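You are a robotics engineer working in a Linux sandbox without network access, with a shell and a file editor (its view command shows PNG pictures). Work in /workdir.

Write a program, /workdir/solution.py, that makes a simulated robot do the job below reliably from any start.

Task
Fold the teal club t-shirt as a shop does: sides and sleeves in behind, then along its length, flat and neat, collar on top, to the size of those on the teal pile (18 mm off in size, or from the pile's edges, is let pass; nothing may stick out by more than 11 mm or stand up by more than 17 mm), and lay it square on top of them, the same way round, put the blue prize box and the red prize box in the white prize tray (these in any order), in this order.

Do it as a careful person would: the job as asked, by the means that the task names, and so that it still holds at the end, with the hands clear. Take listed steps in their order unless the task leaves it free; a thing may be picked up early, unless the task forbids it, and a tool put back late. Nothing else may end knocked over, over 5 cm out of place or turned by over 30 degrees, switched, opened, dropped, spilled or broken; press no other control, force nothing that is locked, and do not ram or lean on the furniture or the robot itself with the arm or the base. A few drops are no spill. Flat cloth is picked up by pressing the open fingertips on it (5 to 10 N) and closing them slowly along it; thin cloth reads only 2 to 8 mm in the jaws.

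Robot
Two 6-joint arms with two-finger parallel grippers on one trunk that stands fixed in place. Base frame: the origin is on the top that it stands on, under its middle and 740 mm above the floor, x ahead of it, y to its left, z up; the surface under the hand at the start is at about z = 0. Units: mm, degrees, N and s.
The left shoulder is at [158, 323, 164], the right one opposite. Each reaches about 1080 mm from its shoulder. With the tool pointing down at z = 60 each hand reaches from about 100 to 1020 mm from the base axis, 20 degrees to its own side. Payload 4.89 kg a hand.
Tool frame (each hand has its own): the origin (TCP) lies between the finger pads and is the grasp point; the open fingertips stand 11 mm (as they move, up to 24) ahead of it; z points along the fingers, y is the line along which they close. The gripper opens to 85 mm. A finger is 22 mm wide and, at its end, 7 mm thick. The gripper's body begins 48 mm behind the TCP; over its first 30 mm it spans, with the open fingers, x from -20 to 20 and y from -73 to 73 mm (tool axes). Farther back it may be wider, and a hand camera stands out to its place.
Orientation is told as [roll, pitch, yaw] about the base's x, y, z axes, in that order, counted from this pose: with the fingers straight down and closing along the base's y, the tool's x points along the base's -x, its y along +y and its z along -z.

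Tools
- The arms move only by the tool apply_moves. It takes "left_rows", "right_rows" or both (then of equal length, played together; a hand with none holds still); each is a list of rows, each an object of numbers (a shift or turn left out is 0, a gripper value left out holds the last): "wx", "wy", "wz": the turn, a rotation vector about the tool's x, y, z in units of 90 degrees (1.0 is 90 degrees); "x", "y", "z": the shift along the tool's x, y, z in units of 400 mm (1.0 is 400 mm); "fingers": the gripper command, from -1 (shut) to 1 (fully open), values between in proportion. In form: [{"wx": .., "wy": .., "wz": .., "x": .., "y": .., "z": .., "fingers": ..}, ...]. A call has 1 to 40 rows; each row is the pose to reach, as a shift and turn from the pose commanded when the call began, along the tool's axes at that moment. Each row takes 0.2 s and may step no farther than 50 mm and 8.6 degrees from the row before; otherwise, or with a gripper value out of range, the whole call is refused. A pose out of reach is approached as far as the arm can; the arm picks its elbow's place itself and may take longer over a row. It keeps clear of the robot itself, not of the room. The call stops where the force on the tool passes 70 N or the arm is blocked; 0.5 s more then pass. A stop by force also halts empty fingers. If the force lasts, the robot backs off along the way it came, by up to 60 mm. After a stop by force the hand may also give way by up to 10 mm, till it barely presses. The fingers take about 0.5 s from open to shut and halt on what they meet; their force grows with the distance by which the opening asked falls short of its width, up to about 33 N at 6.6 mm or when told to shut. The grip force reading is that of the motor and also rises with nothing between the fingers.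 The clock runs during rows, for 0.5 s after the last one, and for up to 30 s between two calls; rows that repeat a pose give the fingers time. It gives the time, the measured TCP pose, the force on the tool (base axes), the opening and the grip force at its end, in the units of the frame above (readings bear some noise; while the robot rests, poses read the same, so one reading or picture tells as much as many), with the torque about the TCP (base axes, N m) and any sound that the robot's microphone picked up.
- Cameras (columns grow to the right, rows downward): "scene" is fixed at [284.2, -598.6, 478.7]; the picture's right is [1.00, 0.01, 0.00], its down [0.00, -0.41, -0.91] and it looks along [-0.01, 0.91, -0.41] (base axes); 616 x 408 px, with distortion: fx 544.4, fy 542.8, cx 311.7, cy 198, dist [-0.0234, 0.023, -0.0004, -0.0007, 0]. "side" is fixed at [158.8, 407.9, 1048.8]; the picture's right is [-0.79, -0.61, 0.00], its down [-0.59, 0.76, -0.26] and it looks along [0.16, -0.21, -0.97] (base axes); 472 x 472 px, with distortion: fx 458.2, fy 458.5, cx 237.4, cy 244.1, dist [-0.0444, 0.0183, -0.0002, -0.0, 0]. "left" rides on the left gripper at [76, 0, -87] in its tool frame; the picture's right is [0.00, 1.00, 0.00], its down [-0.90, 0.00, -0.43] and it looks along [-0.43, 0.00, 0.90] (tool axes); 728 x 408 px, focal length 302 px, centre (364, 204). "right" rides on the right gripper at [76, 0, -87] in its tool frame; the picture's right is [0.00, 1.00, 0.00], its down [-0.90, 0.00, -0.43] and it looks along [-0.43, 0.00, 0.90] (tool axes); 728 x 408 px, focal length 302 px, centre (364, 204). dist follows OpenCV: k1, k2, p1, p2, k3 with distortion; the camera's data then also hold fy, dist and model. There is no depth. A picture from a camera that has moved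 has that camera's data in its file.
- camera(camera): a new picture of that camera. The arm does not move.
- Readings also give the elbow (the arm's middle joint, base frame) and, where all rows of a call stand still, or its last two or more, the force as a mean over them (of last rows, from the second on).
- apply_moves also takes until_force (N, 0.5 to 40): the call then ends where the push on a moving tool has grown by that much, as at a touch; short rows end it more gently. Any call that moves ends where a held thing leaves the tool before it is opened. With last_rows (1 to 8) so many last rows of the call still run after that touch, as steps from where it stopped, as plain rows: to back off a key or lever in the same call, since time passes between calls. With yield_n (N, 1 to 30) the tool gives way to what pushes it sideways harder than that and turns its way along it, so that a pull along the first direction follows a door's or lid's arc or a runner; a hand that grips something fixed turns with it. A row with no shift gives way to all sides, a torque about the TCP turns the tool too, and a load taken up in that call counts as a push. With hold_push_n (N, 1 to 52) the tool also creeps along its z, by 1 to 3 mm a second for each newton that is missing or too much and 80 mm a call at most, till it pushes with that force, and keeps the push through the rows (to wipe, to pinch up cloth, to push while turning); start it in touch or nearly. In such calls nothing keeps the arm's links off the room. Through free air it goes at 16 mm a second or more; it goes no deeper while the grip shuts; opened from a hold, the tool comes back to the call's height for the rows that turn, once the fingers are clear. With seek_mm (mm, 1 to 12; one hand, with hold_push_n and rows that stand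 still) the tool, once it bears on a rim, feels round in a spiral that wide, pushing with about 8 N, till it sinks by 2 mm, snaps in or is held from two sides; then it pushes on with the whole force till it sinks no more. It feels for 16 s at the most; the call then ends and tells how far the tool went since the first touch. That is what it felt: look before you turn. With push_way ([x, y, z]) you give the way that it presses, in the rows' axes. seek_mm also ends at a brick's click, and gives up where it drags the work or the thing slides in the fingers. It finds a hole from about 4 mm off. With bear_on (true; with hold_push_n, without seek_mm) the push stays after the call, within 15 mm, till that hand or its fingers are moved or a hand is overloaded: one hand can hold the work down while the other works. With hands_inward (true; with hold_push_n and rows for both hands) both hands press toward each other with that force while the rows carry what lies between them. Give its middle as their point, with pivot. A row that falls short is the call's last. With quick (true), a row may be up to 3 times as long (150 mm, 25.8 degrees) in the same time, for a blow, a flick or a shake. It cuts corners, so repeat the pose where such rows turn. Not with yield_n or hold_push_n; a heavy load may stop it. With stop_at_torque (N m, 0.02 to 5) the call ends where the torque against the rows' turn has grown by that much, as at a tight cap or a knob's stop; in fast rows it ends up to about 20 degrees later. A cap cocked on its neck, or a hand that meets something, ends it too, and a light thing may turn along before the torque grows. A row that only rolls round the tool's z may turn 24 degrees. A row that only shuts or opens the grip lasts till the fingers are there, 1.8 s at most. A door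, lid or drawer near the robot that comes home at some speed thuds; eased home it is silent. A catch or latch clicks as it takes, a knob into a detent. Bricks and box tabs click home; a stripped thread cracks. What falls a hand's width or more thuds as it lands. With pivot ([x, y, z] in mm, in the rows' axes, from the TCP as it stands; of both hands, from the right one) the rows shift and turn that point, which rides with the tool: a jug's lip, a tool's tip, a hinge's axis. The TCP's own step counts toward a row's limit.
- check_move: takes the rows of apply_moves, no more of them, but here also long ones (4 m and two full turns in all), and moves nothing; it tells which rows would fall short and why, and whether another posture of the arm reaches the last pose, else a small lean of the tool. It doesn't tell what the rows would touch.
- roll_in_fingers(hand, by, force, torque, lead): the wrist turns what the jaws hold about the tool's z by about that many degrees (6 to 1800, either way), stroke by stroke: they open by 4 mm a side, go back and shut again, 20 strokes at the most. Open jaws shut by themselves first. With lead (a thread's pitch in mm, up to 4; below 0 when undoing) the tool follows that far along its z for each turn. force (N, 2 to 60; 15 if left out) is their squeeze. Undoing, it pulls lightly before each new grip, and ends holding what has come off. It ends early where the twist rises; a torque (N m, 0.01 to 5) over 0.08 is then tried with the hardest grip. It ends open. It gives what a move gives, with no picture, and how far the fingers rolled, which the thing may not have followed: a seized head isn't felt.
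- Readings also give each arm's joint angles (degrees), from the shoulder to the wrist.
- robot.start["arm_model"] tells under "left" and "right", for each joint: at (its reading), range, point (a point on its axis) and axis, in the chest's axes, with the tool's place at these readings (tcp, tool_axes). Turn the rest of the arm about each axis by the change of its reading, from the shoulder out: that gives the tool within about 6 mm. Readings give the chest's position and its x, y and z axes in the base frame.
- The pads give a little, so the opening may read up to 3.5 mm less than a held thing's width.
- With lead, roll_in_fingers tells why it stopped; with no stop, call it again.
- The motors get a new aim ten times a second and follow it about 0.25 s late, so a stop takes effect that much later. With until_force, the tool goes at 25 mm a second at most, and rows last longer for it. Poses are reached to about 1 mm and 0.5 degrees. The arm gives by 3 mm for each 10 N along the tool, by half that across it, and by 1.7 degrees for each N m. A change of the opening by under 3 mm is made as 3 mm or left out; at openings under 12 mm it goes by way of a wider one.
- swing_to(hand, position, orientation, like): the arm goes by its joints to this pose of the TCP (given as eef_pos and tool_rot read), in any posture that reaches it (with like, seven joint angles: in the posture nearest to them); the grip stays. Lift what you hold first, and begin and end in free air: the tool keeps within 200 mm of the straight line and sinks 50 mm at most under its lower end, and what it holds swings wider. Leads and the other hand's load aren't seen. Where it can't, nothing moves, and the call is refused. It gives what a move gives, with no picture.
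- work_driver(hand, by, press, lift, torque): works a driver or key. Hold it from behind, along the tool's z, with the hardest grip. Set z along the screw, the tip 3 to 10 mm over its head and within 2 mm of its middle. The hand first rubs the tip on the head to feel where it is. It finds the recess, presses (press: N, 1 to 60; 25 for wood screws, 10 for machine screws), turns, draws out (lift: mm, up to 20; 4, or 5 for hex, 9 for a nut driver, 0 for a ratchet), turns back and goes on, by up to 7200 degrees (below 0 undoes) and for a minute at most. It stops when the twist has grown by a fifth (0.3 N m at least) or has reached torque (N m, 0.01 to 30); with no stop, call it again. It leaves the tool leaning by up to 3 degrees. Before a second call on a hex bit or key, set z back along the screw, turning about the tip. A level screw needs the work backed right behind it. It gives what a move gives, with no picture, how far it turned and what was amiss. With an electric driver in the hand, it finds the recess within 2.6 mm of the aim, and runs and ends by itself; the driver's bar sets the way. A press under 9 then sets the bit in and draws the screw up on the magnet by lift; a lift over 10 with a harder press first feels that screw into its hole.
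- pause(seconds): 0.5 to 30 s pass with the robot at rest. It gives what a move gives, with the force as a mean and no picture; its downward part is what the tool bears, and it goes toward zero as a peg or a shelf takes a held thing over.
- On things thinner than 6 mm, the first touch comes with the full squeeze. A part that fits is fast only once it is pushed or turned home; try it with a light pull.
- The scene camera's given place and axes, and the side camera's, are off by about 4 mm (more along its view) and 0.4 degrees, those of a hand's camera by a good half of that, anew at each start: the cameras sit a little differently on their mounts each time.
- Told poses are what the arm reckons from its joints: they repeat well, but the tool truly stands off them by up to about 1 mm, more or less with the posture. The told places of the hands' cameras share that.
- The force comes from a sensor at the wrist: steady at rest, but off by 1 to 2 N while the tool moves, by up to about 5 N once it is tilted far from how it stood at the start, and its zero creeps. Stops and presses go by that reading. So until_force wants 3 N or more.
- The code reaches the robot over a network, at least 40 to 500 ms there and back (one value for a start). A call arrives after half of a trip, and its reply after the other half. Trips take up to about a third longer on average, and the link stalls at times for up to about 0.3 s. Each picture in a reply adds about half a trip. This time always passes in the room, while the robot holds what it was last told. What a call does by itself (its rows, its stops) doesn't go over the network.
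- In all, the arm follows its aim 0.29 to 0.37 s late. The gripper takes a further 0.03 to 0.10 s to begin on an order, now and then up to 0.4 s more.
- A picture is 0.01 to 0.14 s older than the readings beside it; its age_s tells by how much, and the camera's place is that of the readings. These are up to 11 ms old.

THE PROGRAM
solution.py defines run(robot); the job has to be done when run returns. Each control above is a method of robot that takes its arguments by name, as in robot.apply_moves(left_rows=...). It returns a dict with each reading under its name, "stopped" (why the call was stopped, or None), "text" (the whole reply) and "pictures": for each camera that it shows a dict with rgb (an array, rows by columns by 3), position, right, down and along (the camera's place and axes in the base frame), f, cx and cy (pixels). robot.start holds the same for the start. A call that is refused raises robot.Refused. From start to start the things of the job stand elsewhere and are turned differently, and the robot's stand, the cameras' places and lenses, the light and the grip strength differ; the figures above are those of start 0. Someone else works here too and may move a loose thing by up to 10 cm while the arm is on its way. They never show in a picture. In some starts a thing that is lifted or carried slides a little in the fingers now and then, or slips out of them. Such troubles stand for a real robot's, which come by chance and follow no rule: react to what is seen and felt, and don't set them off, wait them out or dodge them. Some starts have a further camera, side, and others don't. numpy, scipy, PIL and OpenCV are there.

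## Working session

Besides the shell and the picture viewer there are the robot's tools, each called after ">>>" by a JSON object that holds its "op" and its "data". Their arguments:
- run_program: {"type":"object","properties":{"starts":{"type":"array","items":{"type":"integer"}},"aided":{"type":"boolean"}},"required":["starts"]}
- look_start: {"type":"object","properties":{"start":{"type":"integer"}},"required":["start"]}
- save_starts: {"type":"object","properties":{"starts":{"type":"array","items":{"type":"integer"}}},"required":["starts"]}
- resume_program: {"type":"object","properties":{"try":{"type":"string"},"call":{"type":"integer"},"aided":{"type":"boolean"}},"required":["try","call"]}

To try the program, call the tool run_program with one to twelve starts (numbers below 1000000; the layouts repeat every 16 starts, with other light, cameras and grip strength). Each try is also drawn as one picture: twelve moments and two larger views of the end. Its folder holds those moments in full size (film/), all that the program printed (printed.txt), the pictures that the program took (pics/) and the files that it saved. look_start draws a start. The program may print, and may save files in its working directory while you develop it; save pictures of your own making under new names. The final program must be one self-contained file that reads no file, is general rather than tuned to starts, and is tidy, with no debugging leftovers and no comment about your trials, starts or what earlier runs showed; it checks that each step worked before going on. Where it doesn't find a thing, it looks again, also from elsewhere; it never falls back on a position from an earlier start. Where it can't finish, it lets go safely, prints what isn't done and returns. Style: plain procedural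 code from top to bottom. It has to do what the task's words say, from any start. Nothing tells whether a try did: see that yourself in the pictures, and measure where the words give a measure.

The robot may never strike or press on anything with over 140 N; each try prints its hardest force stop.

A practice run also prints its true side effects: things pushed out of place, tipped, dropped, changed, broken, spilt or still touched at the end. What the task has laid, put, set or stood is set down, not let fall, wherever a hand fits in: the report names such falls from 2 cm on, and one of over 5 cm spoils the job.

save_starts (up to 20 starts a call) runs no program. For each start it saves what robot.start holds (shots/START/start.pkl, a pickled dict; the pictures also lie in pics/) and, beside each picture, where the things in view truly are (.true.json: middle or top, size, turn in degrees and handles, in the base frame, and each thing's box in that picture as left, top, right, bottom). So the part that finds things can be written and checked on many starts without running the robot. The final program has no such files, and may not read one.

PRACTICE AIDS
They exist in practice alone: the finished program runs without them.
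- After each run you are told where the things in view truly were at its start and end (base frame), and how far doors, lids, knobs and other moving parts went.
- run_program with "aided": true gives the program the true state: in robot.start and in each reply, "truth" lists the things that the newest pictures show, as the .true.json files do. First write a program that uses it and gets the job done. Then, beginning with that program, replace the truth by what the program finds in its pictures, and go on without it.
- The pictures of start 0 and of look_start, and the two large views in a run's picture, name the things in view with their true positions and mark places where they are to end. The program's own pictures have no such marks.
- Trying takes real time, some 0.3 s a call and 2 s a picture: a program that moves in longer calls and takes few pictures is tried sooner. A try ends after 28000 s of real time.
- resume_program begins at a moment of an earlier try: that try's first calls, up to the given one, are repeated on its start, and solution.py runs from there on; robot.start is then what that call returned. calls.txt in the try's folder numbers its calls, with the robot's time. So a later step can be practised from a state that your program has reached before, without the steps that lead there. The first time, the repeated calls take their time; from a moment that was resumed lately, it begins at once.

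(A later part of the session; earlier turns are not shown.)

```bash
cd /workdir; cat dev/m/a_base.py
```

```text
"""Fold the teal T-shirt, lay it on the pile, then put both prize boxes in the tray.

A pose is [x, y, z, yaw, lean x, lean y]; the lean is the angle by which the fingers point
off the vertical, as a vector on the table. A frame is [x, y, angle]; in it, a runs ahead
(toward the collar) and b to the left. Units are mm, degrees and N.
"""
import cv2
import numpy as np
from scipy.optimize import least_squares
from scipy.spatial import cKDTree
from scipy.spatial.transform import Rotation

LEFT, RIGHT, BOTH = ('left',), ('right',), ('left', 'right')
DOWN = np.diag([-1.0, 1.0, -1.0])
OPEN = 85
TIP = 24                      # the nearly shut fingertips stand this far ahead of the TCP
CAMERA = np.array([76.0, 0.0, -87.0])
LEFT_BASE = np.array([60.0, 420.0])
FINGER = np.array([[0, 408], [0, 400], [60, 325], [150, 305], [215, 255], [228, 241],
                   [258, 241], [265, 275], [238, 375], [275, 408]])
GRIPPER_IN_VIEW = [FINGER, FINGER * [-1, 1] + [720, 0],
                   np.array([[270, 408], [280, 376], [440, 376], [450, 408]])]

state = {}


# ---------------------------------------------------------------- geometry

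def unit(degrees):
    return np.array([np.cos(np.radians(degrees)), np.sin(np.radians(degrees))])


def perp(u):
    return np.array([-u[1], u[0]])


def angle(u):
    return np.degrees(np.arctan2(u[1], u[0]))


def wrap(degrees, near, period=180):
    return near + (degrees - near + period / 2) % period - period / 2


def local(points, frame):
    return (points - frame[:2]) @ np.array([unit(frame[2]), unit(frame[2] + 90)]).T


def world(frame, a, b):
    return frame[:2] + a * unit(frame[2]) + b * unit(frame[2] + 90)


def at(xy, z, yaw=0, lean=(0, 0)):
    return np.array([xy[0], xy[1], z, yaw, lean[0], lean[1]], float)


def axes(q):
    turn = Rotation.from_rotvec([q[5], -q[4], 0], degrees=True) * Rotation.from_euler('z', q[3], degrees=True)
    return turn.as_matrix() @ DOWN


def tip_at(xy, z, yaw=0, lean=(0, 0)):
    """The pose that puts the fingertips, not the TCP, at this place."""
    q = at(xy, z, yaw, lean)
    q[:3] -= TIP * axes(q)[:, 2]
    return q


def shifted(q, xy=(0, 0), z=0):
    return q + [xy[0], xy[1], z, 0, 0, 0]


def arc(start, end, height, count=12):
    return [shifted(start + (end - start) * (1 - np.cos(t)) / 2, z=height * np.sin(t))
            for t in np.linspace(0, np.pi, count + 1)[1:]]


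# ---------------------------------------------------------------- moving

def pose(hands):
    """The measured poses, one row a hand, with the yaw unwrapped by the joint angles."""
    poses = []
    for hand in hands:
        reading = state['reading']
        position, joints = reading[hand + '_eef_pos'], reading[hand + '_joint angles']
        tool = Rotation.from_euler('xyz', reading[hand + '_tool_rot'], degrees=True).as_matrix() @ DOWN
        tilt = np.degrees(np.arccos(np.clip(-tool[2, 2], -1, 1)))
        q = at(position, position[2], 0, tilt * unit(angle(tool[:, 2])))
        wrist = (joints[6] - joints[0]) * (1 if hand == 'left' else -1)
        q[3] = wrap(-angle((axes(q).T @ tool)[:, 0]), wrist, 360)
        poses.append(q)
    return np.array(poses)


def opening(hands):
    return np.array([state['reading'][hand + '_width'] for hand in hands])


def rows_for(hands, path):
    """Turns a list of (poses, opening) into the rows of one call."""
    rows = {}
    for i, (hand, start) in enumerate(zip(hands, pose(hands))):
        tool = axes(start)
        rows[hand + '_rows'] = []
        for poses, width in path:
            q = np.reshape(poses, (-1, 6))[i]
            shift = tool.T @ (q[:3] - start[:3]) / 400
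            turn = Rotation.from_matrix(tool.T @ axes(q)).as_rotvec(degrees=True) / 90
            row = dict(zip(('x', 'y', 'z', 'wx', 'wy', 'wz'), map(float, (*shift, *turn))))
            if width is not None:
                row['fingers'] = float(np.clip(2 * width / OPEN - 1, -1, 1))
            rows[hand + '_rows'].append(row)
    return rows


def send(hands, path, **options):
    state['reading'] = state['robot'].apply_moves(**rows_for(hands, path), **options)
    return state['reading']['stopped']


def try_move(hands, ways, width=None, step=48, turn=8.2, rest=0, **options):
    """Moves through the way poses; tells whether the hands arrived."""
    path, last = [], pose(hands)
    for way in ways:
        way = np.reshape(way, (-1, 6))
        count = int(np.ceil(max(np.linalg.norm((way - last)[:, :3], axis=1).max() / step,
                                np.linalg.norm((way - last)[:, 3:], axis=1).max() / turn, 1)))
        path += [last + (way - last) * i / count for i in range(1, count + 1)]
        last = way
    path += [last] * rest
    while path:
        start = pose(hands)
        count = next((i for i, q in enumerate(path[:40]) if np.abs(q - start)[:, 3].max() > 150), 40)
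        part, path = path[:max(count, 1)], path[max(count, 1):]
        if send(hands, [(q, width) for q in part], **options):
            return False
        if np.linalg.norm(pose(hands) - part[-1], axis=1).max() > 15:
            return False
    return True


def move(hands, ways, width=None, **options):
    if not try_move(hands, ways, width, **options):
        raise RuntimeError('a move ended early: %s' % (state['reading']['stopped'] or 'out of reach'))


def reachable(hands, ways):
    reply = state['robot'].check_move(**rows_for(hands, [(q, None) for q in ways]))
    return 'every row is in reach' in reply['text']


def clear_of_base(ways):
    """Whether the left hand reaches these poses with some room to spare near its own base."""
    return reachable(LEFT, [shifted(q, 6 * unit(angle(LEFT_BASE - q[:2]))) for q in ways])


def let_go(hands, width, wipe, rise):
    """Opens the jaws a little, wipes off what they held and rises."""
    here = pose(hands)
    send(hands, [(here, width)] * 3)
    move(hands, [shifted(here, wipe, rise), shifted(here, wipe, rise + 60)], width, step=25)


# ---------------------------------------------------------------- seeing

def take_picture(hands):
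    """A new picture, with the camera's place corrected by the known error of its mount."""
    picture = state['robot'].camera(camera=hands[0])['pictures'][hands[0]]
    right, down = state['mount'][hands[0]]
    return dict(picture, position=picture['position'] + right * picture['right'] + down * picture['down'])


def calibrate(hands, first, second):
    """Corrects a camera's mount by where it saw one thing in two (picture, xy) views from opposite sides."""
    across = [np.array([picture['right'][:2], picture['down'][:2]]).T for picture, _ in (first, second)]
    error = np.linalg.solve(across[0] - across[1], second[1] - first[1])
    if np.linalg.norm(error) < 12:
        state['mount'][hands[0]] = state['mount'][hands[0]] + error


def project(picture, xy, z):
    ray = np.concatenate([xy, np.full(xy.shape[:-1] + (1,), z)], axis=-1) - picture['position']
    depth = np.maximum(ray @ picture['along'], 1e-3)
    return np.stack([picture['f'] * (ray @ picture['right']) / depth + picture['cx'],
                     picture['f'] * (ray @ picture['down']) / depth + picture['cy']], axis=-1)


def square_grid(half):
    return np.dstack(np.meshgrid(*[np.arange(-half, half + 1.0)] * 2))


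def colour_mask(picture, colour, centre, z, half, gaps):
    """Where the colour is seen on the plane at height z, 1 mm a cell, and what is seen at all."""
    pixels = project(picture, square_grid(half) + centre, z).clip(-9, 9999).astype('f4')
    free = np.zeros(picture['rgb'].shape[:2], 'u1')
    free[2:-2, 2:-2] = 1
    for part in GRIPPER_IN_VIEW:
        cv2.fillPoly(free, [part], 0)
    seen = cv2.remap(cv2.erode(free, np.ones((7, 7), 'u1')), pixels, None, cv2.INTER_NEAREST)
    rgb = picture['rgb'].astype('f4') + 4
    r, g, b = rgb.reshape(-1, 3).T
    woody = (r > 1.1 * g) & (g > 1.25 * b) & (g > 40)
    wood = np.median(rgb.reshape(-1, 3)[woody if woody.any() else slice(None)], axis=0)
    plan = cv2.GaussianBlur(cv2.remap(rgb, pixels, None, cv2.INTER_LINEAR, borderValue=(1, 1, 1)), (0, 0), 1.2)
    r, g, b = np.log(plan / wood).transpose(2, 0, 1)
    mask = {'teal': plan[..., 1] > plan[..., 0] + 2,
            'white': (b - g > 0.18) & (np.abs(g - r - 0.17) < 0.15) & (g > -1.0),
            'red': (r - g + 0.6 * (b - g) > 0.22) & (b - g > -0.05) & (r - g > -0.03),
            'blue': (b - g > 0.48) & (b - r > 0.75)}[colour].astype('u1') * seen
    mask = cv2.morphologyEx(mask, cv2.MORPH_CLOSE, cv2.getStructuringElement(cv2.MORPH_ELLIPSE, (gaps, gaps)))
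    return cv2.morphologyEx(mask, cv2.MORPH_OPEN, np.ones((3, 3), 'u1')), seen


def middle(points):
    moments = cv2.moments(points.astype('f4'))
    return np.array([moments['m10'], moments['m01']]) / moments['m00']


def cloth_near(picture, centre, z, gaps=1, half=450):
    """The outline of the piece of teal cloth nearest to centre and the share of it that is a true edge."""
    mask, seen = colour_mask(picture, 'teal', centre, z, half, gaps)
    pieces = cv2.findContours(mask, cv2.RETR_EXTERNAL, cv2.CHAIN_APPROX_NONE)[0]
    pieces = [piece for piece in pieces if cv2.contourArea(piece) > 15000]
    if not pieces:
        return None, 0
    cells = max(pieces, key=lambda piece: cv2.pointPolygonTest(piece, (half, half), True))[:, 0]
    inside = cv2.erode(seen, np.ones((9, 9), 'u1'), borderValue=0)
    return cells - half + np.asarray(centre, float), inside[cells[:, 1], cells[:, 0]].mean()


def block(picture, colour, centre, z, size, reach):
    """The rectangle of this colour and size that fits best within reach of centre: its frame,
    how well it fits where it is seen, and the share of it that is seen."""
    half = int(np.hypot(*size) / 2) + 12
    mask, seen = colour_mask(picture, colour, centre, z, reach + half, 13)
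    votes = ((2.0 * mask - 1) * seen).astype('f4')

    def match(yaw):
        outside = (np.abs(local(square_grid(half), np.array([0, 0, yaw]))) - np.divide(size, 2)).max(2)
        template = (np.clip(-outside / 3, -1, 1) * (np.abs(outside) < 12)).astype('f4')
        _, score, _, (x, y) = cv2.minMaxLoc(cv2.matchTemplate(votes, template, cv2.TM_CCORR))
        visible = (np.abs(template) * seen[y:y + 2 * half + 1, x:x + 2 * half + 1]).sum()
        return score, (np.array([*(centre + [x - reach, y - reach]), yaw]),
                       score / max(visible, 1), visible / np.abs(template).sum())

    rough = max(range(0, 180, 6), key=lambda yaw: match(yaw)[0])
    return max((match(yaw) for yaw in range(rough - 4, rough + 5)), key=lambda found: found[0])[1]


def normals(points):
    along = np.roll(points, -5, 0) - np.roll(points, 5, 0)
    return along[:, ::-1] * [-1, 1] / (np.linalg.norm(along, axis=1, keepdims=True) + 1e-9)


def fit_line(points):
    centre = points.mean(0)
    way = np.linalg.svd(points - centre, full_matrices=False)[2][0]
    return centre, way * np.sign(way @ (points[-1] - points[0]))


def hem_corner(points, frame, side):
    """The shirt's lower corner on one side and the way from there up its seam."""
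    a, b = local(points, frame).T
    index = np.argmax(side * b - 0.6 * a - 1e3 * (a > 150))
    lines = [fit_line(points[(index + way * np.arange(8, 55)) % len(points)]) for way in (1, -1)]
    on_seam, way = max(lines, key=lambda line: line[1] @ unit(frame[2]))
    return on_seam + way * (way @ (points[index] - on_seam)), way


def cuff_edge(points, frame, side):
    """The lower end of a cuff, the way from there up the cuff, and the cuff's length."""
    shape = local(points, frame)
    outward = normals(shape) @ unit(side * 120)
    cuff = points[(outward > 0.85) & (side * shape[:, 1] > (side * shape[:, 1]).max() - 80) & (shape[:, 0] > 200)]
    if len(cuff) < 40:
        raise RuntimeError('a cuff cannot be made out')
    across = cuff @ unit(frame[2] + side * 120)
    cuff = cuff[np.abs(across - np.percentile(across, 70)) < 14]
    centre, way = fit_line(cuff[np.argsort(cuff @ unit(frame[2]))])
    low, high = np.percentile((cuff - centre) @ way, [1, 99]) + [-4, 4]
    return centre + low * way, way, high - low


def edge_at(shape, a, side):
    """How far to the left (side 1) or right (side -1) an outline in its frame reaches at a."""
    return side * (side * shape[np.abs(shape[:, 0] - a) < 4, 1]).max()


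def track(points, frame, shape, kept):
    """Moves the frame so that the kept part of its former shape lies on the new outline."""
    normal, shape, tree = normals(shape)[kept][::3], shape[kept][::3], cKDTree(points)
    former = world(frame, shape[:, :1], shape[:, 1:])
    shift = min(12 * square_grid(10).reshape(-1, 2), key=lambda s: tree.query(former + s)[0].clip(0, 25).mean())
    frame = frame + np.r_[shift, 0]
    for reach in (40, 20, 10, 6, 4):
        distance, i = tree.query(world(frame, shape[:, :1], shape[:, 1:]))
        near = distance < reach
        frame = least_squares(lambda f: ((local(points[i[near]], f) - shape[near]) * normal[near]).sum(1),
                              frame, loss='soft_l1').x
    return frame


def packet_frame(points, heading):
    """Of a folded shirt: the frame at the middle of its fold, its length and its width; else None."""
    frame = np.r_[middle(points), heading]
    for _ in range(3):
        a, b = local(points, frame).T
        start = np.percentile(a, 5)
        flanks = [(a > start + 25) & (a < start + 185) & (side * b > 60) for side in (1, -1)]
        end = (a < start + 25) & (np.abs(b) < 85)
        if min(part.sum() for part in flanks + [end]) < 40:
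            return None
        left, right = [np.polyfit(a[flank], b[flank], 1) for flank in flanks]
        fold = np.median(a[end])
        slope, offset = (left + right) / 2
        frame = np.r_[world(frame, fold, offset + slope * fold), frame[2] + np.degrees(np.arctan(slope))]
    length, width = a.max() - fold, np.polyval(left - right, fold + 110)
    return (frame, length, width) if 180 < length < 300 and 160 < width < 270 else None
```

```bash
cd /workdir; cat dev/m/b_steps.py
```

```text
# ---------------------------------------------------------------- finding the pile, the tray and the boxes

TRAY = (171, 113)             # outside, as seen from above
BOX, BOX_ON_EDGE = (54, 54), (56, 30)
BLOCKS = {'white': ([TRAY], 25), 'red': ([BOX, BOX_ON_EDGE], 20), 'blue': ([BOX, BOX_ON_EDGE], 20)}
PILE_EDGE_Z = 22
LEFT_ASIDE = at((100, 900), 320)
RIGHT_ASIDE = at((400, -60), 300)


def look_from(xy, yaw=0, tilt=10):
    """A picture from the right hand's camera standing above xy; at a tilt of 25 it looks straight down."""
    q = at(xy, 420, yaw, -tilt * unit(yaw))
    q[:3] -= axes(q) @ CAMERA
    try_move(RIGHT, [q], OPEN, rest=2)
    return take_picture(RIGHT)


def find_pile(z=PILE_EDGE_Z):
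    """The frame at the middle of the top shirt's fold, its length and its width."""
    for stand in ((130, 190), (260, 120), (260, -100)):
        for _ in range(2):
            stand = np.array(stand, float)
            points, edge = cloth_near(look_from(stand, tilt=25), stand, z, gaps=15, half=320)
            if points is None:
                break
            found = packet_frame(points, 0)
            if found and edge > 0.97:
                return found
            stand = middle(points) + [50, 0]
    raise RuntimeError('the pile is not to be seen')


def best_block(picture, colour, centre, reach):
    """The frame and size of the tray or box of this colour, or None."""
    sizes, z = BLOCKS[colour]
    fits = [(*block(picture, colour, centre, z, size, reach), size) for size in sizes]
    frame, fit, seen, size = max(fits, key=lambda found: found[1] * (found[2] > 0.8))
    return (frame, size) if fit > 0.72 and seen > 0.8 else None


def find_blocks(colours):
    """Looks from one place after another till it has seen the things of all these colours."""
    found = {}
    for stand in ((190, 90), (190, 210), (220, -50), (330, 140), (330, -150), (350, 270), (130, 100)):
        picture = look_from(stand)
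        for colour in colours:
            found[colour] = found.get(colour) or best_block(picture, colour, np.add(stand, (130.0, 0)), 240)
        if all(found.values()):
            return [found[colour] for colour in colours]
    raise RuntimeError('not to be seen: the %s thing' % ' and the '.join(c for c in colours if not found[c]))


def calibrate_right_camera():
    (tray, _), = find_blocks(['white'])
    views = []
    for yaw in (170, 0):
        picture = look_from(tray[:2], yaw)
        views.append((picture, block(picture, 'white', tray[:2], 35, TRAY, 25)[0][:2]))
    calibrate(RIGHT, *views)


# ---------------------------------------------------------------- folding

# Places on the spread shirt are told in its frame, which stands at the middle of the hem.
# Side -1, the right one, is folded first, then side 1.
CUFF_LOW, CUFF_SPAN = np.array([279, 219]), np.array([101, 59])
HEM_WIDTH, CHEST_WIDTH = 186, 202         # of the shirt with its sides folded in
ROLL = 17                                 # cloth that a side fold takes up in its bend
SLEEVE_LEADS = {-1: (-5, 2, 12), 1: (-4, 14, 16)}     # a and b beyond a cuff's mirror image, and z
# Tries at pinching an edge: the opening, how far inside the edge, and the least reading of a good hold.
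PINCHES = [(24, 11, 3.4), (22, 9, 3.0), (26, 12, 3.0), (24, 12, 2.6), (26, 14, 2.2), (29, 16, 1.8)]
HEM_WAY = ((40, 55, 20), (100, 110, 40), (200, 120, 45), (300, 100, 32), (415, 35, 20))      # a, z, lean


def overview(centre, z=3, gaps=1):
    """The outline of the shirt near centre, seen by the left hand from high up."""
    x = min(state['shirt'][0] - 20, centre[0] - 20, 410)
    high = at((x, centre[1]), 490, 0, (-max(9.5 - 0.09 * (centre[0] - 20 - x), 0), 0))
    here = pose(LEFT)[0]
    move(LEFT, [shifted(high, z=-160)] * int(here[0] > x + 20 and here[2] < 400) + [high], OPEN, rest=2)
    for aside in (0, 120, -120):
        if aside:
            try_move(LEFT, [shifted(high, (0, aside))], rest=2)
        picture = take_picture(LEFT)
        points, _ = cloth_near(picture, centre + (0, aside), z, gaps)
        if points is not None:
            return points, picture
    raise RuntimeError('the shirt is not to be seen')


def find_shirt():
    """Finds the spread shirt's outline and frame, and corrects the left camera's mount on the way."""
    state['shirt'] = np.array([400.0, 640.0])
    for _ in range(2):
        state['shirt'] = middle(overview(state['shirt'])[0]) + (10, 0)
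    centre = state['shirt']
    move(LEFT, [at(centre + (20, 0), 520, 160, 15 * unit(-20))], OPEN, rest=2)
    opposite = take_picture(LEFT)
    points, picture = overview(centre)
    frame = np.r_[centre, 0]
    moved = track(cloth_near(opposite, centre, 3)[0], frame, local(points, frame), np.ones(len(points), bool))
    calibrate(LEFT, (picture, frame[:2]), (opposite, moved[:2]))
    points, _ = overview(centre)
    frame = np.r_[middle(points) - (250, 0), 0]
    for _ in range(2):
        hem = (hem_corner(points, frame, 1)[0] + hem_corner(points, frame, -1)[0]) / 2
        cuffs = (cuff_edge(points, frame, 1)[0] + cuff_edge(points, frame, -1)[0]) / 2
        frame = np.r_[hem, angle(cuffs - hem)]
    state['outline'], state['frame'] = points, frame


def shirt_shape():
    return local(state['outline'], state['frame'])


def look_again(kept):
    """Looks at the shirt anew and follows its frame by the part of the outline that was left alone."""
    shape = shirt_shape()
    state['outline'], _ = overview(state['shirt'])
    state['frame'] = track(state['outline'], state['frame'], shape, kept(*shape.T))


def press_and_shut(widths, force):
    """Presses the left fingertips straight down while the jaws go through these openings."""
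    here = pose(LEFT)[0]
    send(LEFT, [(here, width) for width in widths], hold_push_n=force, push_way=(-axes(here)[2]).tolist())


def tighten():
    """Shuts the left jaws once more if they have come to rest on the cloth with hardly any force."""
    if state['reading']['left_gripper_force'] < 6:
        press_and_shut([opening(LEFT)[0] + 4.5, 0, 0], 8)


def pinch(q, width, least):
    """Pinches an edge of the cloth; tells whether the jaws hold it well."""
    move(LEFT, [shifted(q, z=50), q], width)
    press_and_shut([width] * 5 + [17, 12] * (width < 27) + [0] * 2, 8)
    squeezed = np.interp(state['reading']['left_gripper_force'], (10, 20), (0, 0.8))
    if max(least - squeezed, 1.2) < opening(LEFT)[0] < 12:
        tighten()
        if opening(LEFT)[0] > 1.2:
            return True
    let_go(LEFT, width, (0, 0), 15)
    return False


def fold_sleeve(side, fold):
    """Turns a sleeve, and the side below it, in over the line b = fold."""
    for width, inset, least in PINCHES:
        frame = state['frame']
        low, way, length = cuff_edge(state['outline'], frame, side)
        if pinch(tip_at(low + 0.65 * length * way - side * inset * perp(way), 7, angle(way)), width, least):
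            break
        look_again(lambda a, b: side * b < 60)
    else:
        raise RuntimeError('a cuff could not be pinched')
    a, b = CUFF_LOW + 0.65 * CUFF_SPAN + (inset + width / 2) * unit(-60)
    ahead, across, z = SLEEVE_LEADS[side]
    end = tip_at(world(frame, a + ahead, 2 * fold - side * (b - ROLL + across)), z,
                 frame[2] - side * 30, 45 * unit(frame[2] + side * 60))
    try_move(LEFT, arc(pose(LEFT)[0], end, 95), step=30)
    back = -30 * axes(end)[:, 2]
    let_go(LEFT, 20, back[:2], back[2])


def hem_width(frame):
    """How wide the hem is, seen by the hand that holds its left corner."""
    centre = world(frame, 20, 0)
    mask, _ = colour_mask(take_picture(LEFT), 'teal', centre, 5, 150, 1)
    a, b = local(square_grid(150)[mask > 0] + centre, frame).T
    return np.ptp(np.percentile(b[a < 25], (0.2, 99.8))) if np.any(a < 25) else 0


def fold_side(side, fold, half_body):
    """Turns the lower end of a side in over the line b = fold."""
    for width, inset, least in PINCHES:
        frame = state['frame']
        corner, way = hem_corner(state['outline'], frame, side)
        yaw = angle(way) + 180 * (side < 0)
        if side < 0:
            move(LEFT, [at((340, 570), 200, yaw)], width)
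        b = 2 * fold - side * (half_body - inset - width / 2 - ROLL)
        for a, tilt in ((14, 0), (14, 15), (14, 25), (14, 32), (29, 32), (44, 32), (59, 32)):
            lean, z = -tilt * unit(frame[2]), 11 * np.sin(np.radians(tilt))
            start = tip_at(corner + a * way - side * inset * perp(way), 7 + z, yaw, lean)
            end = tip_at(world(frame, a, b), 9 + z, wrap(frame[2], yaw), lean)
            if clear_of_base([shifted(start, z=50), shifted(start, z=-7)] + arc(start, end, 42, 4)):
                break
        if pinch(start, width, min(least, 1.8)):
            break
        look_again(lambda a, b: side * b < 60)
    else:
        raise RuntimeError('a side could not be pinched')
    if try_move(LEFT, arc(pose(LEFT)[0], end, 42, 10), step=30) and side > 0:
        spare = min(hem_width(frame) - HEM_WIDTH - 8, 22)
        if spare > 4:
            try_move(LEFT, arc(end, shifted(end, 2 * spare * unit(frame[2] - 90)), 8, 4), step=30)
    let_go(LEFT, 20, -15 * unit(frame[2] + side * 90), 15)


def beyond_fold(side, fold, places):
    """How far the shirt still reaches beyond the line b = fold at these places along it."""
    return max(side * (edge_at(shirt_shape(), a, side) - fold) for a in places)


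def fold_sides():
    """Folds one side and its sleeve in, then the other ones, so far that the width comes right."""
    half_body = (edge_at(shirt_shape(), 120, 1) - edge_at(shirt_shape(), 120, -1)) / 2
    for side in (-1, 1):
        for a, width, places in ((50, HEM_WIDTH, (15, 40)), (340, CHEST_WIDTH, (300, 340, 380))):
            fold = side * width / 2
            if side > 0:
                fold += np.clip(edge_at(shirt_shape(), a, -side) + fold, -10, 10)
            for _ in range(3):
                if a < 200:
                    fold_side(side, fold, half_body)
                else:
                    fold_sleeve(side, fold)
                look_again(lambda a, b: side * b < 55)
                if beyond_fold(side, fold, places) < 45:
                    break
            else:
                raise RuntimeError('a side does not stay folded')


def fold_in_half():
    """Gathers the hem with both folded sides between the jaws and carries it up to the collar."""
    for inset, least in ((15, 5), (20, 4.5), (25, 3), (25, 3)):
        frame, shape = state['frame'], shirt_shape()
        ahead, hem = unit(frame[2]), np.percentile(shape[:, 0], 4)
        middles = [(edge_at(shape, a, 1) + edge_at(shape, a, -1)) / 2 for a in (hem + 20, 430)]
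        for tilt in (0, 15, 25, 32):
            start = at(world(frame, hem + inset, middles[0]), 22 + 11 * np.sin(np.radians(tilt)),
                       frame[2], -tilt * ahead)
            start[:3] -= 12 * axes(start)[:, 2]
            if clear_of_base([shifted(start, z=50), shifted(start, z=-12)]):
                break
        move(LEFT, [shifted(start, z=50), start], OPEN)
        press_and_shut([OPEN] * 7 + [0] * 2, 7)
        if opening(LEFT)[0] > least:
            tighten()
            try_move(LEFT, [tip_at(world(frame, a, np.interp(a, (0, 450), middles)), z, frame[2], -tilt * ahead)
                            for a, z, tilt in HEM_WAY if a > hem + inset], step=35)
            let_go(LEFT, 40, 15 * ahead, 12)
            move(LEFT, [at(world(frame, 300, 0), 250, frame[2])])
        else:
            let_go(LEFT, OPEN, (0, 0), 15)
        look_again(lambda a, b: a > 300)
        if shirt_shape()[:, 0].min() > 150:
            return find_packet(world(frame, 360, 0), frame[2])[0]
    raise RuntimeError('the hem could not be carried to the collar')


def find_packet(centre, heading):
    """The frame at the middle of the folded shirt's fold, and its length."""
    for aside in (0, -80):
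        found = packet_frame(overview(centre + (0, aside), z=10, gaps=15)[0], heading)
        if found:
            return found[:2]
    raise RuntimeError('the shirt does not lie folded to size')


# ---------------------------------------------------------------- laying the shirt on the pile

MEETING = np.array([520.0, 405.0])        # both hands reach a shirt that lies here
SLIDE_HEADING = 138                       # of the sliding hand; the shirt lags behind it
LIFTING = ((15, 0, 50), (30, 5, 120), (35, 20, 200), (0, 50, 295))      # a, b and z of the held fold
SKEW = 2                                  # makes up for the twist that the hands' unlike leans give the shirt
# Way of the held fold: a and z over the pile's fold, the leans of both hands that keep the arms clear of
# their bases and the mast, and the share of the sideways lean that follows the pile's place.
LAYING = np.array([(347, 305, 0, -3, 0, 3, 0), (325, 280, 0, -2, 0, 4, 0), (295, 258, 2, -1, 2, 5, 0),
                   (252, 228, 5, 1, 5, 5, 0), (202, 192, 9, 5, 5, 8, 0.08), (146, 152, 13, 6, 1, 7, 0.33),
                   (91, 112, 23, 12, -10, 4, 0.76), (51, 80, 21, 10, -20, 0, 0.82), (29, 58, 27, 4, -29, -4, 0.73)])
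SCOOP_LEANS = np.array([(5, 3), (18, -3)])     # along a and b, of the left and the right hand
PATS = ((165, -75), (165, 75), (165, 0), (85, -75), (85, 70), (85, 0))


def slide_packet(frame):
    """Slides and turns the folded shirt, under the open fingertips, to where both hands reach it."""
    for _ in range(3):
        centre = world(frame, 115, 0)
        move(LEFT, [at(centre, 120, frame[2]), at(centre, 34, frame[2])], OPEN)
        press_and_shut([OPEN] * 6, 5)
        start = pose(LEFT)[0]
        end = at(MEETING, start[2], SLIDE_HEADING)
        send(LEFT, [(start + (end - start) * min(i / 24, 1), OPEN) for i in range(1, 27)], hold_push_n=5)
        move(LEFT, [shifted(pose(LEFT)[0], z=80)])
        frame, length = find_packet(MEETING, SLIDE_HEADING - 15)
        if np.linalg.norm(world(frame, 115, 0) - MEETING) < 60 and frame[2] > 100:
            return frame, length
    raise RuntimeError('the folded shirt could not be slid within reach of both hands')


def both_at(xy, z, heading, left_lean, right_lean, apart=116):
    """Both hands side by side on a fold, their cameras turned outward."""
    across = apart / 2 * unit(heading + 90)
    return np.array([tip_at(xy - across, z, heading - 270, left_lean),
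                     tip_at(xy + across, z, heading - 90, right_lean)])


def scoop(frame):
    """Takes the folded shirt by its fold with both hands and raises it; returns the frame in which it lay."""
    for width, inset in ((50, 12), (50, 15), (56, 18)):
        leans = SCOOP_LEANS @ [unit(frame[2]), unit(frame[2] + 90)]
        grasp = both_at(world(frame, inset, 0), 8, frame[2], *leans)
        grasp[:, 2] += (width / 2 + 7) * np.sin(np.radians(SCOOP_LEANS[:, 0]))
        away = at(grasp[1, :2] - (0, 200), 260, grasp[1, 3], grasp[1, 4:])
        move(LEFT, [pose(LEFT)[0] - [0, 0, 160, 40, 0, 0], shifted(grasp[0], z=170)], width)
        move(RIGHT, [away, shifted(grasp[1], z=170)], width)
        move(BOTH, [shifted(grasp, z=70), grasp], width)
        send(BOTH, [(pose(BOTH), w) for w in [width] * 6 + [0] * 2], hold_push_n=8)
        held = pose(BOTH)
        if opening(BOTH).min() > 5:
            lifts = [both_at(world(frame, a, b), z, frame[2], *held[:, 4:]) for a, b, z in LIFTING[:2]]
            if try_move(BOTH, lifts, step=35) and opening(BOTH).min() > 1.5:
                return frame
            move(BOTH, [shifted(held, z=12)], step=25)
        let_go(BOTH, width, (0, 0), 15)
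        move(RIGHT, [shifted(grasp[1], z=170), away, RIGHT_ASIDE])
        frame, _ = find_packet(world(frame, 115, 0), frame[2])
    raise RuntimeError('the folded shirt could not be taken up')


def over_pile(pile, row, skew=SKEW, apart=116):
    """Both hands at a row of the laying way."""
    sideways = (pile[:2] - (-50, 200)) @ (0.27, 0.45) * np.array([0, 1])
    return both_at(world(pile + [0, 0, skew], row[0], 0), row[1], pile[2] + skew + 180,
                   *(row[2:6].reshape(2, 2) + row[6] * sideways), apart)


def carry_to_pile(frame, pile, size):
    """Lifts the shirt by its fold till it hangs and brings it before the pile; returns where that is now."""
    leans, heading = pose(BOTH)[:, 4:], pile[2] + SKEW + 180
    move(BOTH, [both_at(world(frame, a, b), z, frame[2], *leans) for a, b, z in LIFTING[2:]], step=35, rest=1)
    start, end = world(frame, 0, 50), world(pile + [0, 0, SKEW], LAYING[0, 0], 0)
    move(BOTH, [both_at(start + s * (end - start), 295 + 10 * s, np.interp(s, (0, 0.8), (frame[2], heading)),
                        *((1 - s) * leans + s * LAYING[0, 2:6].reshape(2, 2))) for s in np.arange(1, 7) / 6],
         step=35, rest=3)
    if opening(BOTH).min() < 1.5:
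        raise RuntimeError('the shirt has slipped out of a hand')
    centre = world(pile, size[0] / 2, 0)
    seen, fit, _ = block(take_picture(RIGHT), 'teal', centre, PILE_EDGE_Z, size, 110)
    if fit < 0.45 or np.linalg.norm(seen[:2] - centre) < 25:
        return pile
    seen[2] = wrap(seen[2], pile[2], 90)
    return np.r_[world(seen, -size[0] / 2, 0), seen[2]]


def place_on(pile, size, length):
    """Where the fold of a shirt this long has to lie to be centred on the pile and off the left arm's base."""
    along = (size[0] - max(length, 470 - length)) / 2 - 4
    aside = np.clip(LEFT_BASE[1] - 212 - world(pile, 115, 0)[1], -5, 0)
    return np.r_[world(pile, max(along, -15), aside), pile[2]]


def lay_on_pile(pile):
    """Lays the hanging shirt down from the collar on and presses the corners of its fold."""
    ways = [over_pile(pile, row) for row in LAYING]
    move(BOTH, ways, step=25, turn=5)
    let_go(BOTH, 30, -18 * unit(pile[2]), 10)
    released, corners = pose(BOTH), over_pile(pile, np.r_[15, 52, LAYING[-1, 2:]], 0, 164)
    if reachable(BOTH, [shifted(corners, z=50), corners]):
        move(BOTH, [shifted(corners, z=50)], 0)
        try_move(BOTH, [shifted(corners, z=8), corners], 0, step=10, rest=2)
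        move(BOTH, [shifted(corners, z=50), released], 0)
    move(BOTH, [shifted(ways[-3], z=55), shifted(ways[-4], z=60), shifted(ways[-6], z=50), ways[0]], step=40)
    move(RIGHT, [RIGHT_ASIDE], OPEN)
    move(LEFT, [at((430, 400), 320), at((330, 760), 320), LEFT_ASIDE], OPEN)


def pat_flat(pile):
    for a, b in PATS:
        q = at(world(pile, a, b), 80, pile[2] + 90 * (b != 0), (-12 * (a < 100), 0))
        if reachable(RIGHT, [shifted(q, z=60), shifted(q, z=-20)]):
            move(RIGHT, [shifted(q, z=60), q], 60)
            send(RIGHT, [(q, 60)] * 7, hold_push_n=8)
            move(RIGHT, [shifted(q, z=60)])
    move(RIGHT, [at((250, 150), 250)])


def lies_square(pile, size):
    """Whether the pile, with the shirt on it, still has its outline."""
    points, _ = cloth_near(look_from(world(pile, 160, 0), tilt=25), world(pile, 115, 0), 45, gaps=15, half=320)
    if points is None:
        return False
    return bool(np.all(np.abs(local(points, pile) - (size[0] / 2, 0)) < np.divide(size, 2) + (24, 20)))


# ---------------------------------------------------------------- the prize boxes

GRASP_Z = 32
CARRY_Z = 84                  # clears the tray's rim even with a box that has slid down the fingers


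def take_box(colour, box, size, other):
    """Takes a box by two sides that are clear of the other box; tells whether it is held."""
    yaws = [wrap(box[2], 45)] + [wrap(box[2] + 90, 45)] * (size == BOX)
    yaw = max(yaws, key=lambda yaw: abs(unit(yaw) @ (other - box)[:2]))
    for view in (wrap(yaw, 0, 90), wrap(yaw, 90, 90), wrap(yaw, -90, 90)):
        move(RIGHT, [at(box[:2], 110, view)], OPEN, rest=2)
        found = best_block(take_picture(RIGHT), colour, box[:2], 25)
        if found:
            break
    else:
        return False
    box = found[0]
    grasp = at(box[:2], GRASP_Z + 14 * (size != BOX), wrap(box[2], yaw, 90))
    move(RIGHT, [at(box[:2], 110, grasp[3]), shifted(grasp, z=36)], 78)
    if try_move(RIGHT, [grasp], 78, step=6, until_force=8):
        send(RIGHT, [(grasp, 0)] * 3)
        if 18 < opening(RIGHT)[0] < 58 and try_move(RIGHT, [shifted(grasp, z=CARRY_Z - GRASP_Z)], step=15):
            if opening(RIGHT)[0] > 18:
                return True
    release_box()
    return False


def set_down(above):
    """Carries the held box there and lowers it till it touches; returns how far it came down."""
    if try_move(RIGHT, [above], step=25, turn=6, rest=1) and opening(RIGHT)[0] > 18:
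        try_move(RIGHT, [shifted(above, z=-68)], step=4, until_force=6)
    return above[2] - pose(RIGHT)[0, 2]


def release_box():
    here = pose(RIGHT)[0]
    width = min(max(opening(RIGHT)[0], 50) + 14, OPEN)
    send(RIGHT, [(here, width)] * 3)
    move(RIGHT, [shifted(here, z=40), at(here[:2], 160, here[3])], width, step=20)


def in_tray(box, tray):
    return bool(np.all(np.abs(local(box[:2], tray)) < np.divide(TRAY, 2) - 18))


def put_boxes_in_tray():
    for tries_left in range(8, -1, -1):
        (tray, _), *boxes = find_blocks(['white', 'blue', 'red'])
        outside = [i for i in (0, 1) if not in_tray(boxes[i][0], tray)]
        if not outside:
            return
        if not tries_left:
            break
        (box, size), (other, _) = boxes[outside[0]], boxes[1 - outside[0]]
        if not take_box(('blue', 'red')[outside[0]], box, size, other):
            continue
        tray[2] = wrap(tray[2], 90)
        end = -np.sign(local(other[:2], tray)[0]) if in_tray(other, tray) else 1
        taken = pose(RIGHT)[0]
        above = at(world(tray, 40 * end, 0), taken[2], tray[2])
        if set_down(above) < 34 and opening(RIGHT)[0] > 18:
            move(RIGHT, [above], step=15)
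            set_down(taken)
        release_box()
    raise RuntimeError('the boxes could not be put in the tray')


# ---------------------------------------------------------------- the job

def give_up():
    """Sets down whatever the hands still hold and lifts them clear."""
    holding = tuple(hand for hand in BOTH if 1 < opening([hand])[0] < 58
                    and state['reading'][hand + '_gripper_force'] > 2)
    if holding:
        here = pose(holding)
        try_move(holding, [shifted(here, z=24 - here[:, 2].min())], step=5, until_force=6)
        send(holding, [(pose(holding), 64)] * 3)
    for hands in (LEFT, RIGHT):
        here = pose(hands)[0]
        try_move(hands, [shifted(here, z=max(180 - here[2], 0))], step=25)


def run(robot):
    state.update(robot=robot, reading=robot.start, mount={hand: np.zeros(2) for hand in BOTH})
    to_do = ['fold the shirt', 'lay it square on the pile', 'put the boxes in the tray']
    try:
        move(LEFT, [LEFT_ASIDE], OPEN)
        calibrate_right_camera()
        pile, *size = find_pile()
        move(RIGHT, [RIGHT_ASIDE])
        move(LEFT, [at((330, 760), 330)])
        find_shirt()
        fold_sides()
        packet = fold_in_half()
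        to_do.remove('fold the shirt')

        packet, length = slide_packet(packet)
        packet = scoop(packet)
        pile = carry_to_pile(packet, pile, size)
        lay_on_pile(place_on(pile, size, length))
        pat_flat(pile)
        if lies_square(pile, size):
            to_do.remove('lay it square on the pile')

        put_boxes_in_tray()
        to_do.remove('put the boxes in the tray')
    except (RuntimeError, ValueError, TypeError, robot.Refused) as trouble:
        print('Stopped:', trouble)
        give_up()
    print('Not done: ' + '; '.join(to_do) if to_do else 'Done.')
```

```bash
cd /workdir; cat dev/m/z_dev.py; cat dev/union.py; cat dev/endv.py; cat dev/seq.py; ls runs
```

```text
# ======================= dev hooks
import pickle, time, os, re
D = dict(n=0, t0=time.time(), pics=0)
def log(*a):
    with open('log.txt', 'a') as f: print(*a, file=f)
def startno(): return int(re.search(r'start(\d+)', os.getcwd()).group(1))
_send = send
def send(hands, path, **options):
    out = _send(hands, path, **options); r = state['reading']; D['n'] += 1
    s = '[%d] t=%.1f real=%.0f' % (D['n'], r['clock'], time.time()-D['t0'])
    for h, q in zip(hands, pose(hands)):
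        s += ' %s q=%s F=%s w=%s g=%s' % (h[0], np.round(q, 1).tolist(), r[h+'_ft_force'], r[h+'_width'], r[h+'_gripper_force'])
    if out: s += ' STOP '+str(out)[:120]
    log(s, ' | '.join(l for l in r['text'].split('\n') if not l.startswith(('clock','left_','right_','chest','left joints','right joints','stopped')))[:400])
    return out
_reachable = reachable
def reachable(hands, ways):
    D['n'] += 1; return _reachable(hands, ways)
def topview(pic, x0, x1, y0, y1, z=0):
    X, Y = np.meshgrid(np.arange(x1, x0, -1.0), np.arange(y1, y0, -1.0), indexing='ij')
    return cv2.remap(pic['rgb'], project(pic, np.dstack([X, Y]), z).clip(-9, 9999).astype('f4'), None, cv2.INTER_LINEAR)
def snap(cam, name):
    r = state['robot'].camera(camera=cam); D['n'] += 1; pic = r['pictures'][cam]
    if cam in state['mount']: e = state['mount'][cam]; pic = dict(pic, position=pic['position']+e[0]*pic['right']+e[1]*pic['down'])
    pickle.dump(dict(pic=pic, truth=r.get('truth')), open(name+'.pkl', 'wb')); cv2.imwrite(name+'.png', pic['rgb'][:, :, ::-1]); D['truth'] = r.get('truth')
    return pic
def truth(name='teal club t-shirt'):
    for o in D.get('truth') or []:
        if o['name'] == name: return o
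def take_picture(hands):
    import inspect
    D['pics'] += 1; who = inspect.stack()[1].function; name = 'p%02d_%s' % (D['pics'], who); pic = snap(hands[0], name)
    if who == 'overview':
        c = pic['position'][1]; cv2.imwrite('p%02d_top.png' % D['pics'], topview(pic, 100, 760, c-345, c+295, z=3)[:, :, ::-1])
    t = truth(); log('PIC', name, '[%d]' % D['n'], {k: t[k] for k in ('centre', 'top_z', 'own_corners')} if t else '')
    return pic
def profile(p, f):
    L = local(p, f); out = []
    for a in (15, 60, 120, 180, 240, 300, 360, 420, 450):
        k = abs(L[:, 0]-a) < 3
        if k.any(): out.append('%d:%.0f/%.0f' % (a, L[k, 1].max(), L[k, 1].min()))
    return ' '.join(out)+' a %.0f..%.0f' % (L[:, 0].min(), L[:, 0].max())
_pinch = pinch
def pinch(q, width, least):
    ok = _pinch(q, width, least); log('PINCH', width, ok, opening(LEFT), state['reading']['left_gripper_force']); return ok
def base(name, *more): log(name, D['n'], {k: v.tolist() for k, v in state['mount'].items()}, state['frame'].tolist(), state['shirt'].tolist(), [np.asarray(m).tolist() for m in more])
def runno(): return int(re.search(r'runs/(\d+)', os.getcwd()).group(1))
def restore(robot, run, tag):
    state.update(robot=robot, reading=robot.start)
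    line = [l for l in open('/workdir/runs/%s/log.txt' % run) if l.startswith(tag+' ')][0]
    n, mount, frame, shirt, more = eval('['+re.sub(r'([\d\]}]) ([\[{])', r'\1,\2', line[len(tag)+1:])+']')
    state.update(mount={k: np.array(v) for k, v in mount.items()}, frame=np.array(frame), shirt=np.array(shirt)); return [np.array(m) for m in more]
def watch(): move(RIGHT, [at((470, 50), 250, -90, (0, 30)), at((450, 300), 170, -90, (0, 80))], OPEN)
def unwatch(): move(RIGHT, [at((470, 50), 250, -90, (0, 30)), RIGHT_ASIDE], OPEN)
def film(): snap('right', 'w%03d' % D['n']); t = truth(); log('W', t and (t['top_z'], t['own_corners']))

def traced(name, before=None, after=None):
    f = globals()[name]
    def g(*a, **k):
        if before: before(*a)
        out = f(*a, **k)
        if after: after(out, *a)
        return out
    globals()[name] = g
def top(tag):
    snap('right', 'pat'); t = truth(); log('TOP', tag, t and (t['top_z'], t['centre']))
def _pile(out, *a):
    T = max((o for o in D['truth'] or [] if o['name'].startswith('folded')), key=lambda o: o['centre'][2], default=None); D['pile'] = out[0]; D['size'] = out[1:]
    log('PILE', out, T and (T['centre'], T['yaw'], local(out[0][:2], np.r_[T['centre'][:2], T['yaw']+90]).round(1), round(out[0][2]-T['yaw']-90, 1)))
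def _views(tag):
    look_from((130, 190), tilt=25); snap('right', 'end'+tag); log('END'+tag, truth())
    look_from((330, 190), 0, 55); snap('right', 'e1'+tag)
traced('find_pile', after=_pile)
traced('find_shirt', after=lambda o: log('MOUNT', state['mount'], 'FRAME', state['frame'], profile(state['outline'], state['frame'])))
traced('look_again', after=lambda o, k: log('SHAPE', state['frame'].round(1), profile(state['outline'], state['frame'])))
traced('fold_sides', after=lambda o: (base('BASE1', D['pile'], D['size']), log('STRIP', profile(state['outline'], state['frame']))))
traced('packet_frame', after=lambda o, *a: log('PACKET' if D.get('inpacket') else 'PF', *(o or ['none'])))
traced('find_packet', before=lambda *a: D.update(inpacket=1), after=lambda *a: D.update(inpacket=0))
traced('fold_in_half', after=lambda o: base('BASE2', D['pile'], D['size'], o))
traced('slide_packet', after=lambda o, *a: base('BASE3', D['pile'], D['size'], o[0]))
traced('scoop', after=lambda o, *a: log('SCOOP', opening(BOTH)))
traced('carry_to_pile', after=lambda o, *a: (log('CARRY', o, opening(BOTH)), snap('left', 'hangleft')))
traced('lay_on_pile', after=lambda o, p: (base('BASE4', D['pile'], D['size']), _views('')))
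traced('pat_flat', after=lambda o, p: _views('p'))
traced('lies_square', after=lambda o, *a: log('SQUARE', o))
traced('let_go', before=lambda h, w, wipe, rise: np.any(wipe) and take_picture(h[-1:]), after=lambda o, h, *a: len(h) > 1 and top('released'))
traced('give_up', before=lambda: log('FAIL', __import__('traceback').format_exc()))
traced('hem_width', after=lambda o, f: log('HEMW', o))
traced('tighten', before=lambda: log('TIGHT0', opening(LEFT), state['reading']['left_gripper_force']))
#!/usr/bin/env python3
# outline of pile+shirt in the true pile frame, from the picture of lies_square
import sys,glob,re,pickle,os
exec(open('/workdir/dev/m/a_base.py').read())
for r in sys.argv[1:]:
  for d in sorted(glob.glob('/workdir/runs/%s*'%r)):
    if not glob.glob(d+'/endp.pkl'): continue
    L=open(d+'/log.txt').read().split('\n')
    i=[i for i,l in enumerate(L) if l.startswith('SQUARE')][0]; name=[l for l in L[:i] if l.startswith('PIC')][-1].split()[1]
    E=pickle.load(open(d+'/'+name+'.pkl','rb')); sh=lambda D:[o for o in D['truth'] if o['name'].startswith('teal')][0]; TE=sh(E)
    P=max([o for o in E['truth'] if o['name'].startswith('folded')],key=lambda o:o['centre'][2]); pf=np.r_[P['centre'][:2],P['yaw']+90]
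    pts,_=cloth_near(E['pic'],pf[:2],float(os.environ.get('Z',50)),15,320); a,b=local(pts,pf).T
    C=local(np.array(TE['corners'])[:,:2],pf); S=C[C[:,0]>0]; S=S[np.argsort(-S[:,1])]
    print(d[-12:],' '.join('%d:%.0f/%.0f'%(x,b[abs(a-x)<15].max(),b[abs(a-x)<15].min()) for x in (-90,-50,-10,30,60,90)),'a %.0f..%.0f'%(a[abs(b)<80].min(),a.max()),'true shoulders',S.round().astype(int).tolist())
#!/usr/bin/env python3
# END=end|endp N="e1 e2" endv.py RUN... : end state against the pile, two tries a row
import sys,glob,re
exec(open('/workdir/dev/lib.py').read())
rows=[]; E=os.environ.get('END','end'); ONLY=os.environ.get('ONLY','').split()
for r in sys.argv[1:]:
  for d in sorted(glob.glob('/workdir/runs/%s*'%r)):
    if not os.path.exists(d+'/%s.pkl'%E) or (ONLY and d.split('start')[1] not in ONLY): continue
    D=pickle.load(open(d+'/%s.pkl'%E,'rb')); pic=D['pic']; k=int(d.split('start')[1])%16
    P=[o for o in D['truth'] if o['name'].startswith('folded')]; P=max(P,key=lambda o:o['centre'][2]); T=[o for o in D['truth'] if o['name'].startswith('teal')][0]
    c=np.array(P['centre'][:2]); u=unit(P['yaw']+90); v=np.array([-u[1],u[0]]); A,B=np.meshgrid(np.arange(160,-160,-1.),np.arange(145,-145,-1.),indexing='ij')
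    X=c+A[...,None]*u+B[...,None]*v; uu,vv=project(pic,np.dstack([X,np.full(A.shape,54.)])); im=cv2.remap(pic['rgb'][:,:,::-1],uu.astype('f4'),vv.astype('f4'),cv2.INTER_CUBIC)
    im=(255*(im/255.)**0.7).astype('u1'); px=lambda a,b:(int(145-b),int(160-a))
    cv2.rectangle(im,px(122,107.5),px(-122,-107.5),(0,0,255),1); loc=lambda p:((np.array(p[:2])-c)@u,(np.array(p[:2])-c)@v)
    for p in T['corners']: cv2.circle(im,px(*loc(p)),3,(255,0,0),-1)
    for p in T['own_corners']+[T['neck']]: cv2.circle(im,px(*loc(p)),3,(0,255,255),-1)
    cv2.putText(im,'%s top %.0f'%(d.split('/')[-1],T['top_z']),(3,14),0,0.5,(0,0,255),1); ims=[im]
    print(d.split('/')[-1],'top',T['top_z'],'centre',np.round(loc(T['centre'])),T['centre'][2],'corners',[(*np.round(loc(p)).astype(int).tolist(),int(p[2])) for p in T['corners']],'own',[(*np.round(loc(p)).astype(int).tolist(),int(p[2])) for p in T['own_corners']+[T['neck']]])
    for n in os.environ.get('N','e1 e2').split():
        h=320 if n.startswith(('e1','k9')) else 200; w=380 if h==320 else 480
        if not os.path.exists(f'{d}/{n}.pkl'): ims.append(np.zeros((320,w,3),'u1')); continue
        p=pickle.load(open(f'{d}/{n}.pkl','rb'))['pic']; x,y=project(p,np.r_[c+(h==200)*30*u,40]); s=p['f']*370/np.linalg.norm(np.r_[c,45]-p['position'])/w*(1 if p['down'][2]<0 else -1)
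        j=cv2.warpAffine(p['rgb'][:,:,::-1],np.array([[s,0,x-w/2*s],[0,s,y-160*s]]),(w,320),flags=cv2.INTER_CUBIC|cv2.WARP_INVERSE_MAP); ims.append((255*(j/255.)**0.65).astype('u1'))
    rows.append(np.hstack(ims))
C=int(os.environ.get('C',2)); rows+=[0*rows[0]]*(-len(rows)%C)
cv2.imwrite('/workdir/v/t.png',np.vstack([np.hstack(rows[i:i+C]) for i in range(0,len(rows),C)]))
#!/usr/bin/env python3
# seq.py RUNDIR... : all top views of the side folding
import sys,glob,cv2,numpy as np
rows=[]
for d in sys.argv[1:]:
    ims=[]
    for f in sorted(glob.glob('/workdir/runs/%s/p*_top.png'%d))[4:9]:
        im=cv2.imread(f); im=(255*(im/255.)**0.6).astype('u1'); im=cv2.resize(im,None,fx=0.6,fy=0.6,interpolation=cv2.INTER_AREA)
        cv2.putText(im,d[-3:]+' '+f.split('/')[-1][:3],(3,14),0,0.5,(0,0,255),1); ims.append(im)
    ims+=[0*ims[0]]*(5-len(ims)); rows.append(np.hstack(ims))
cv2.imwrite('/workdir/v/t.png',np.vstack(rows))
002_start0
003_start0
003_start16
003_start32
003_start48
004_start0
004_start112
004_start16
004_start32
004_start48
004_start64
004_start80
004_start96
005_start0
005_start12
005_start5
005_start7
006_start0
006_start12
006_start5
006_start7
007_start0
007_start16
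007_start32
007_start48
008_start16
009_start7
010_start7
011_start0
011_start12
011_start5
011_start7
012_start0
013_start0
014_start0
015_start115
015_start19
015_start3
015_start35
015_start51
015_start67
015_start83
015_start99
016_start0
016_start12
016_start5
016_start7
017_start0
017_start12
017_start5
017_start7
018_start7
019_start7
020_start1
020_start10
020_start11
020_start13
020_start2
020_start4
020_start6
020_start7
021_start128
021_start130
021_start131
021_start133
021_start135
021_start138
021_start139
021_start140
022_start144
022_start145
022_start146
022_start147
022_start148
022_start149
022_start150
022_start151
022_start152
022_start153
022_start154
022_start155
023_start144
024_start150
025_start150
026_start150
027_start144
028_start144
029_start150
030_start144
031_start150
032_start164
032_start165
032_start166
032_start167
032_start168
032_start169
032_start170
032_start171
032_start172
032_start173
032_start174
032_start175
033_start176
033_start177
033_start178
033_start179
033_start180
033_start181
033_start182
033_start183
033_start184
033_start185
033_start186
033_start187
034_start176
034_start177
034_start178
034_start179
034_start180
034_start181
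034_start182
034_start183
034_start184
034_start185
034_start186
034_start187
035_start188
035_start189
035_start190
035_start191
035_start192
035_start193
035_start194
035_start195
035_start196
035_start197
035_start198
035_start199
```

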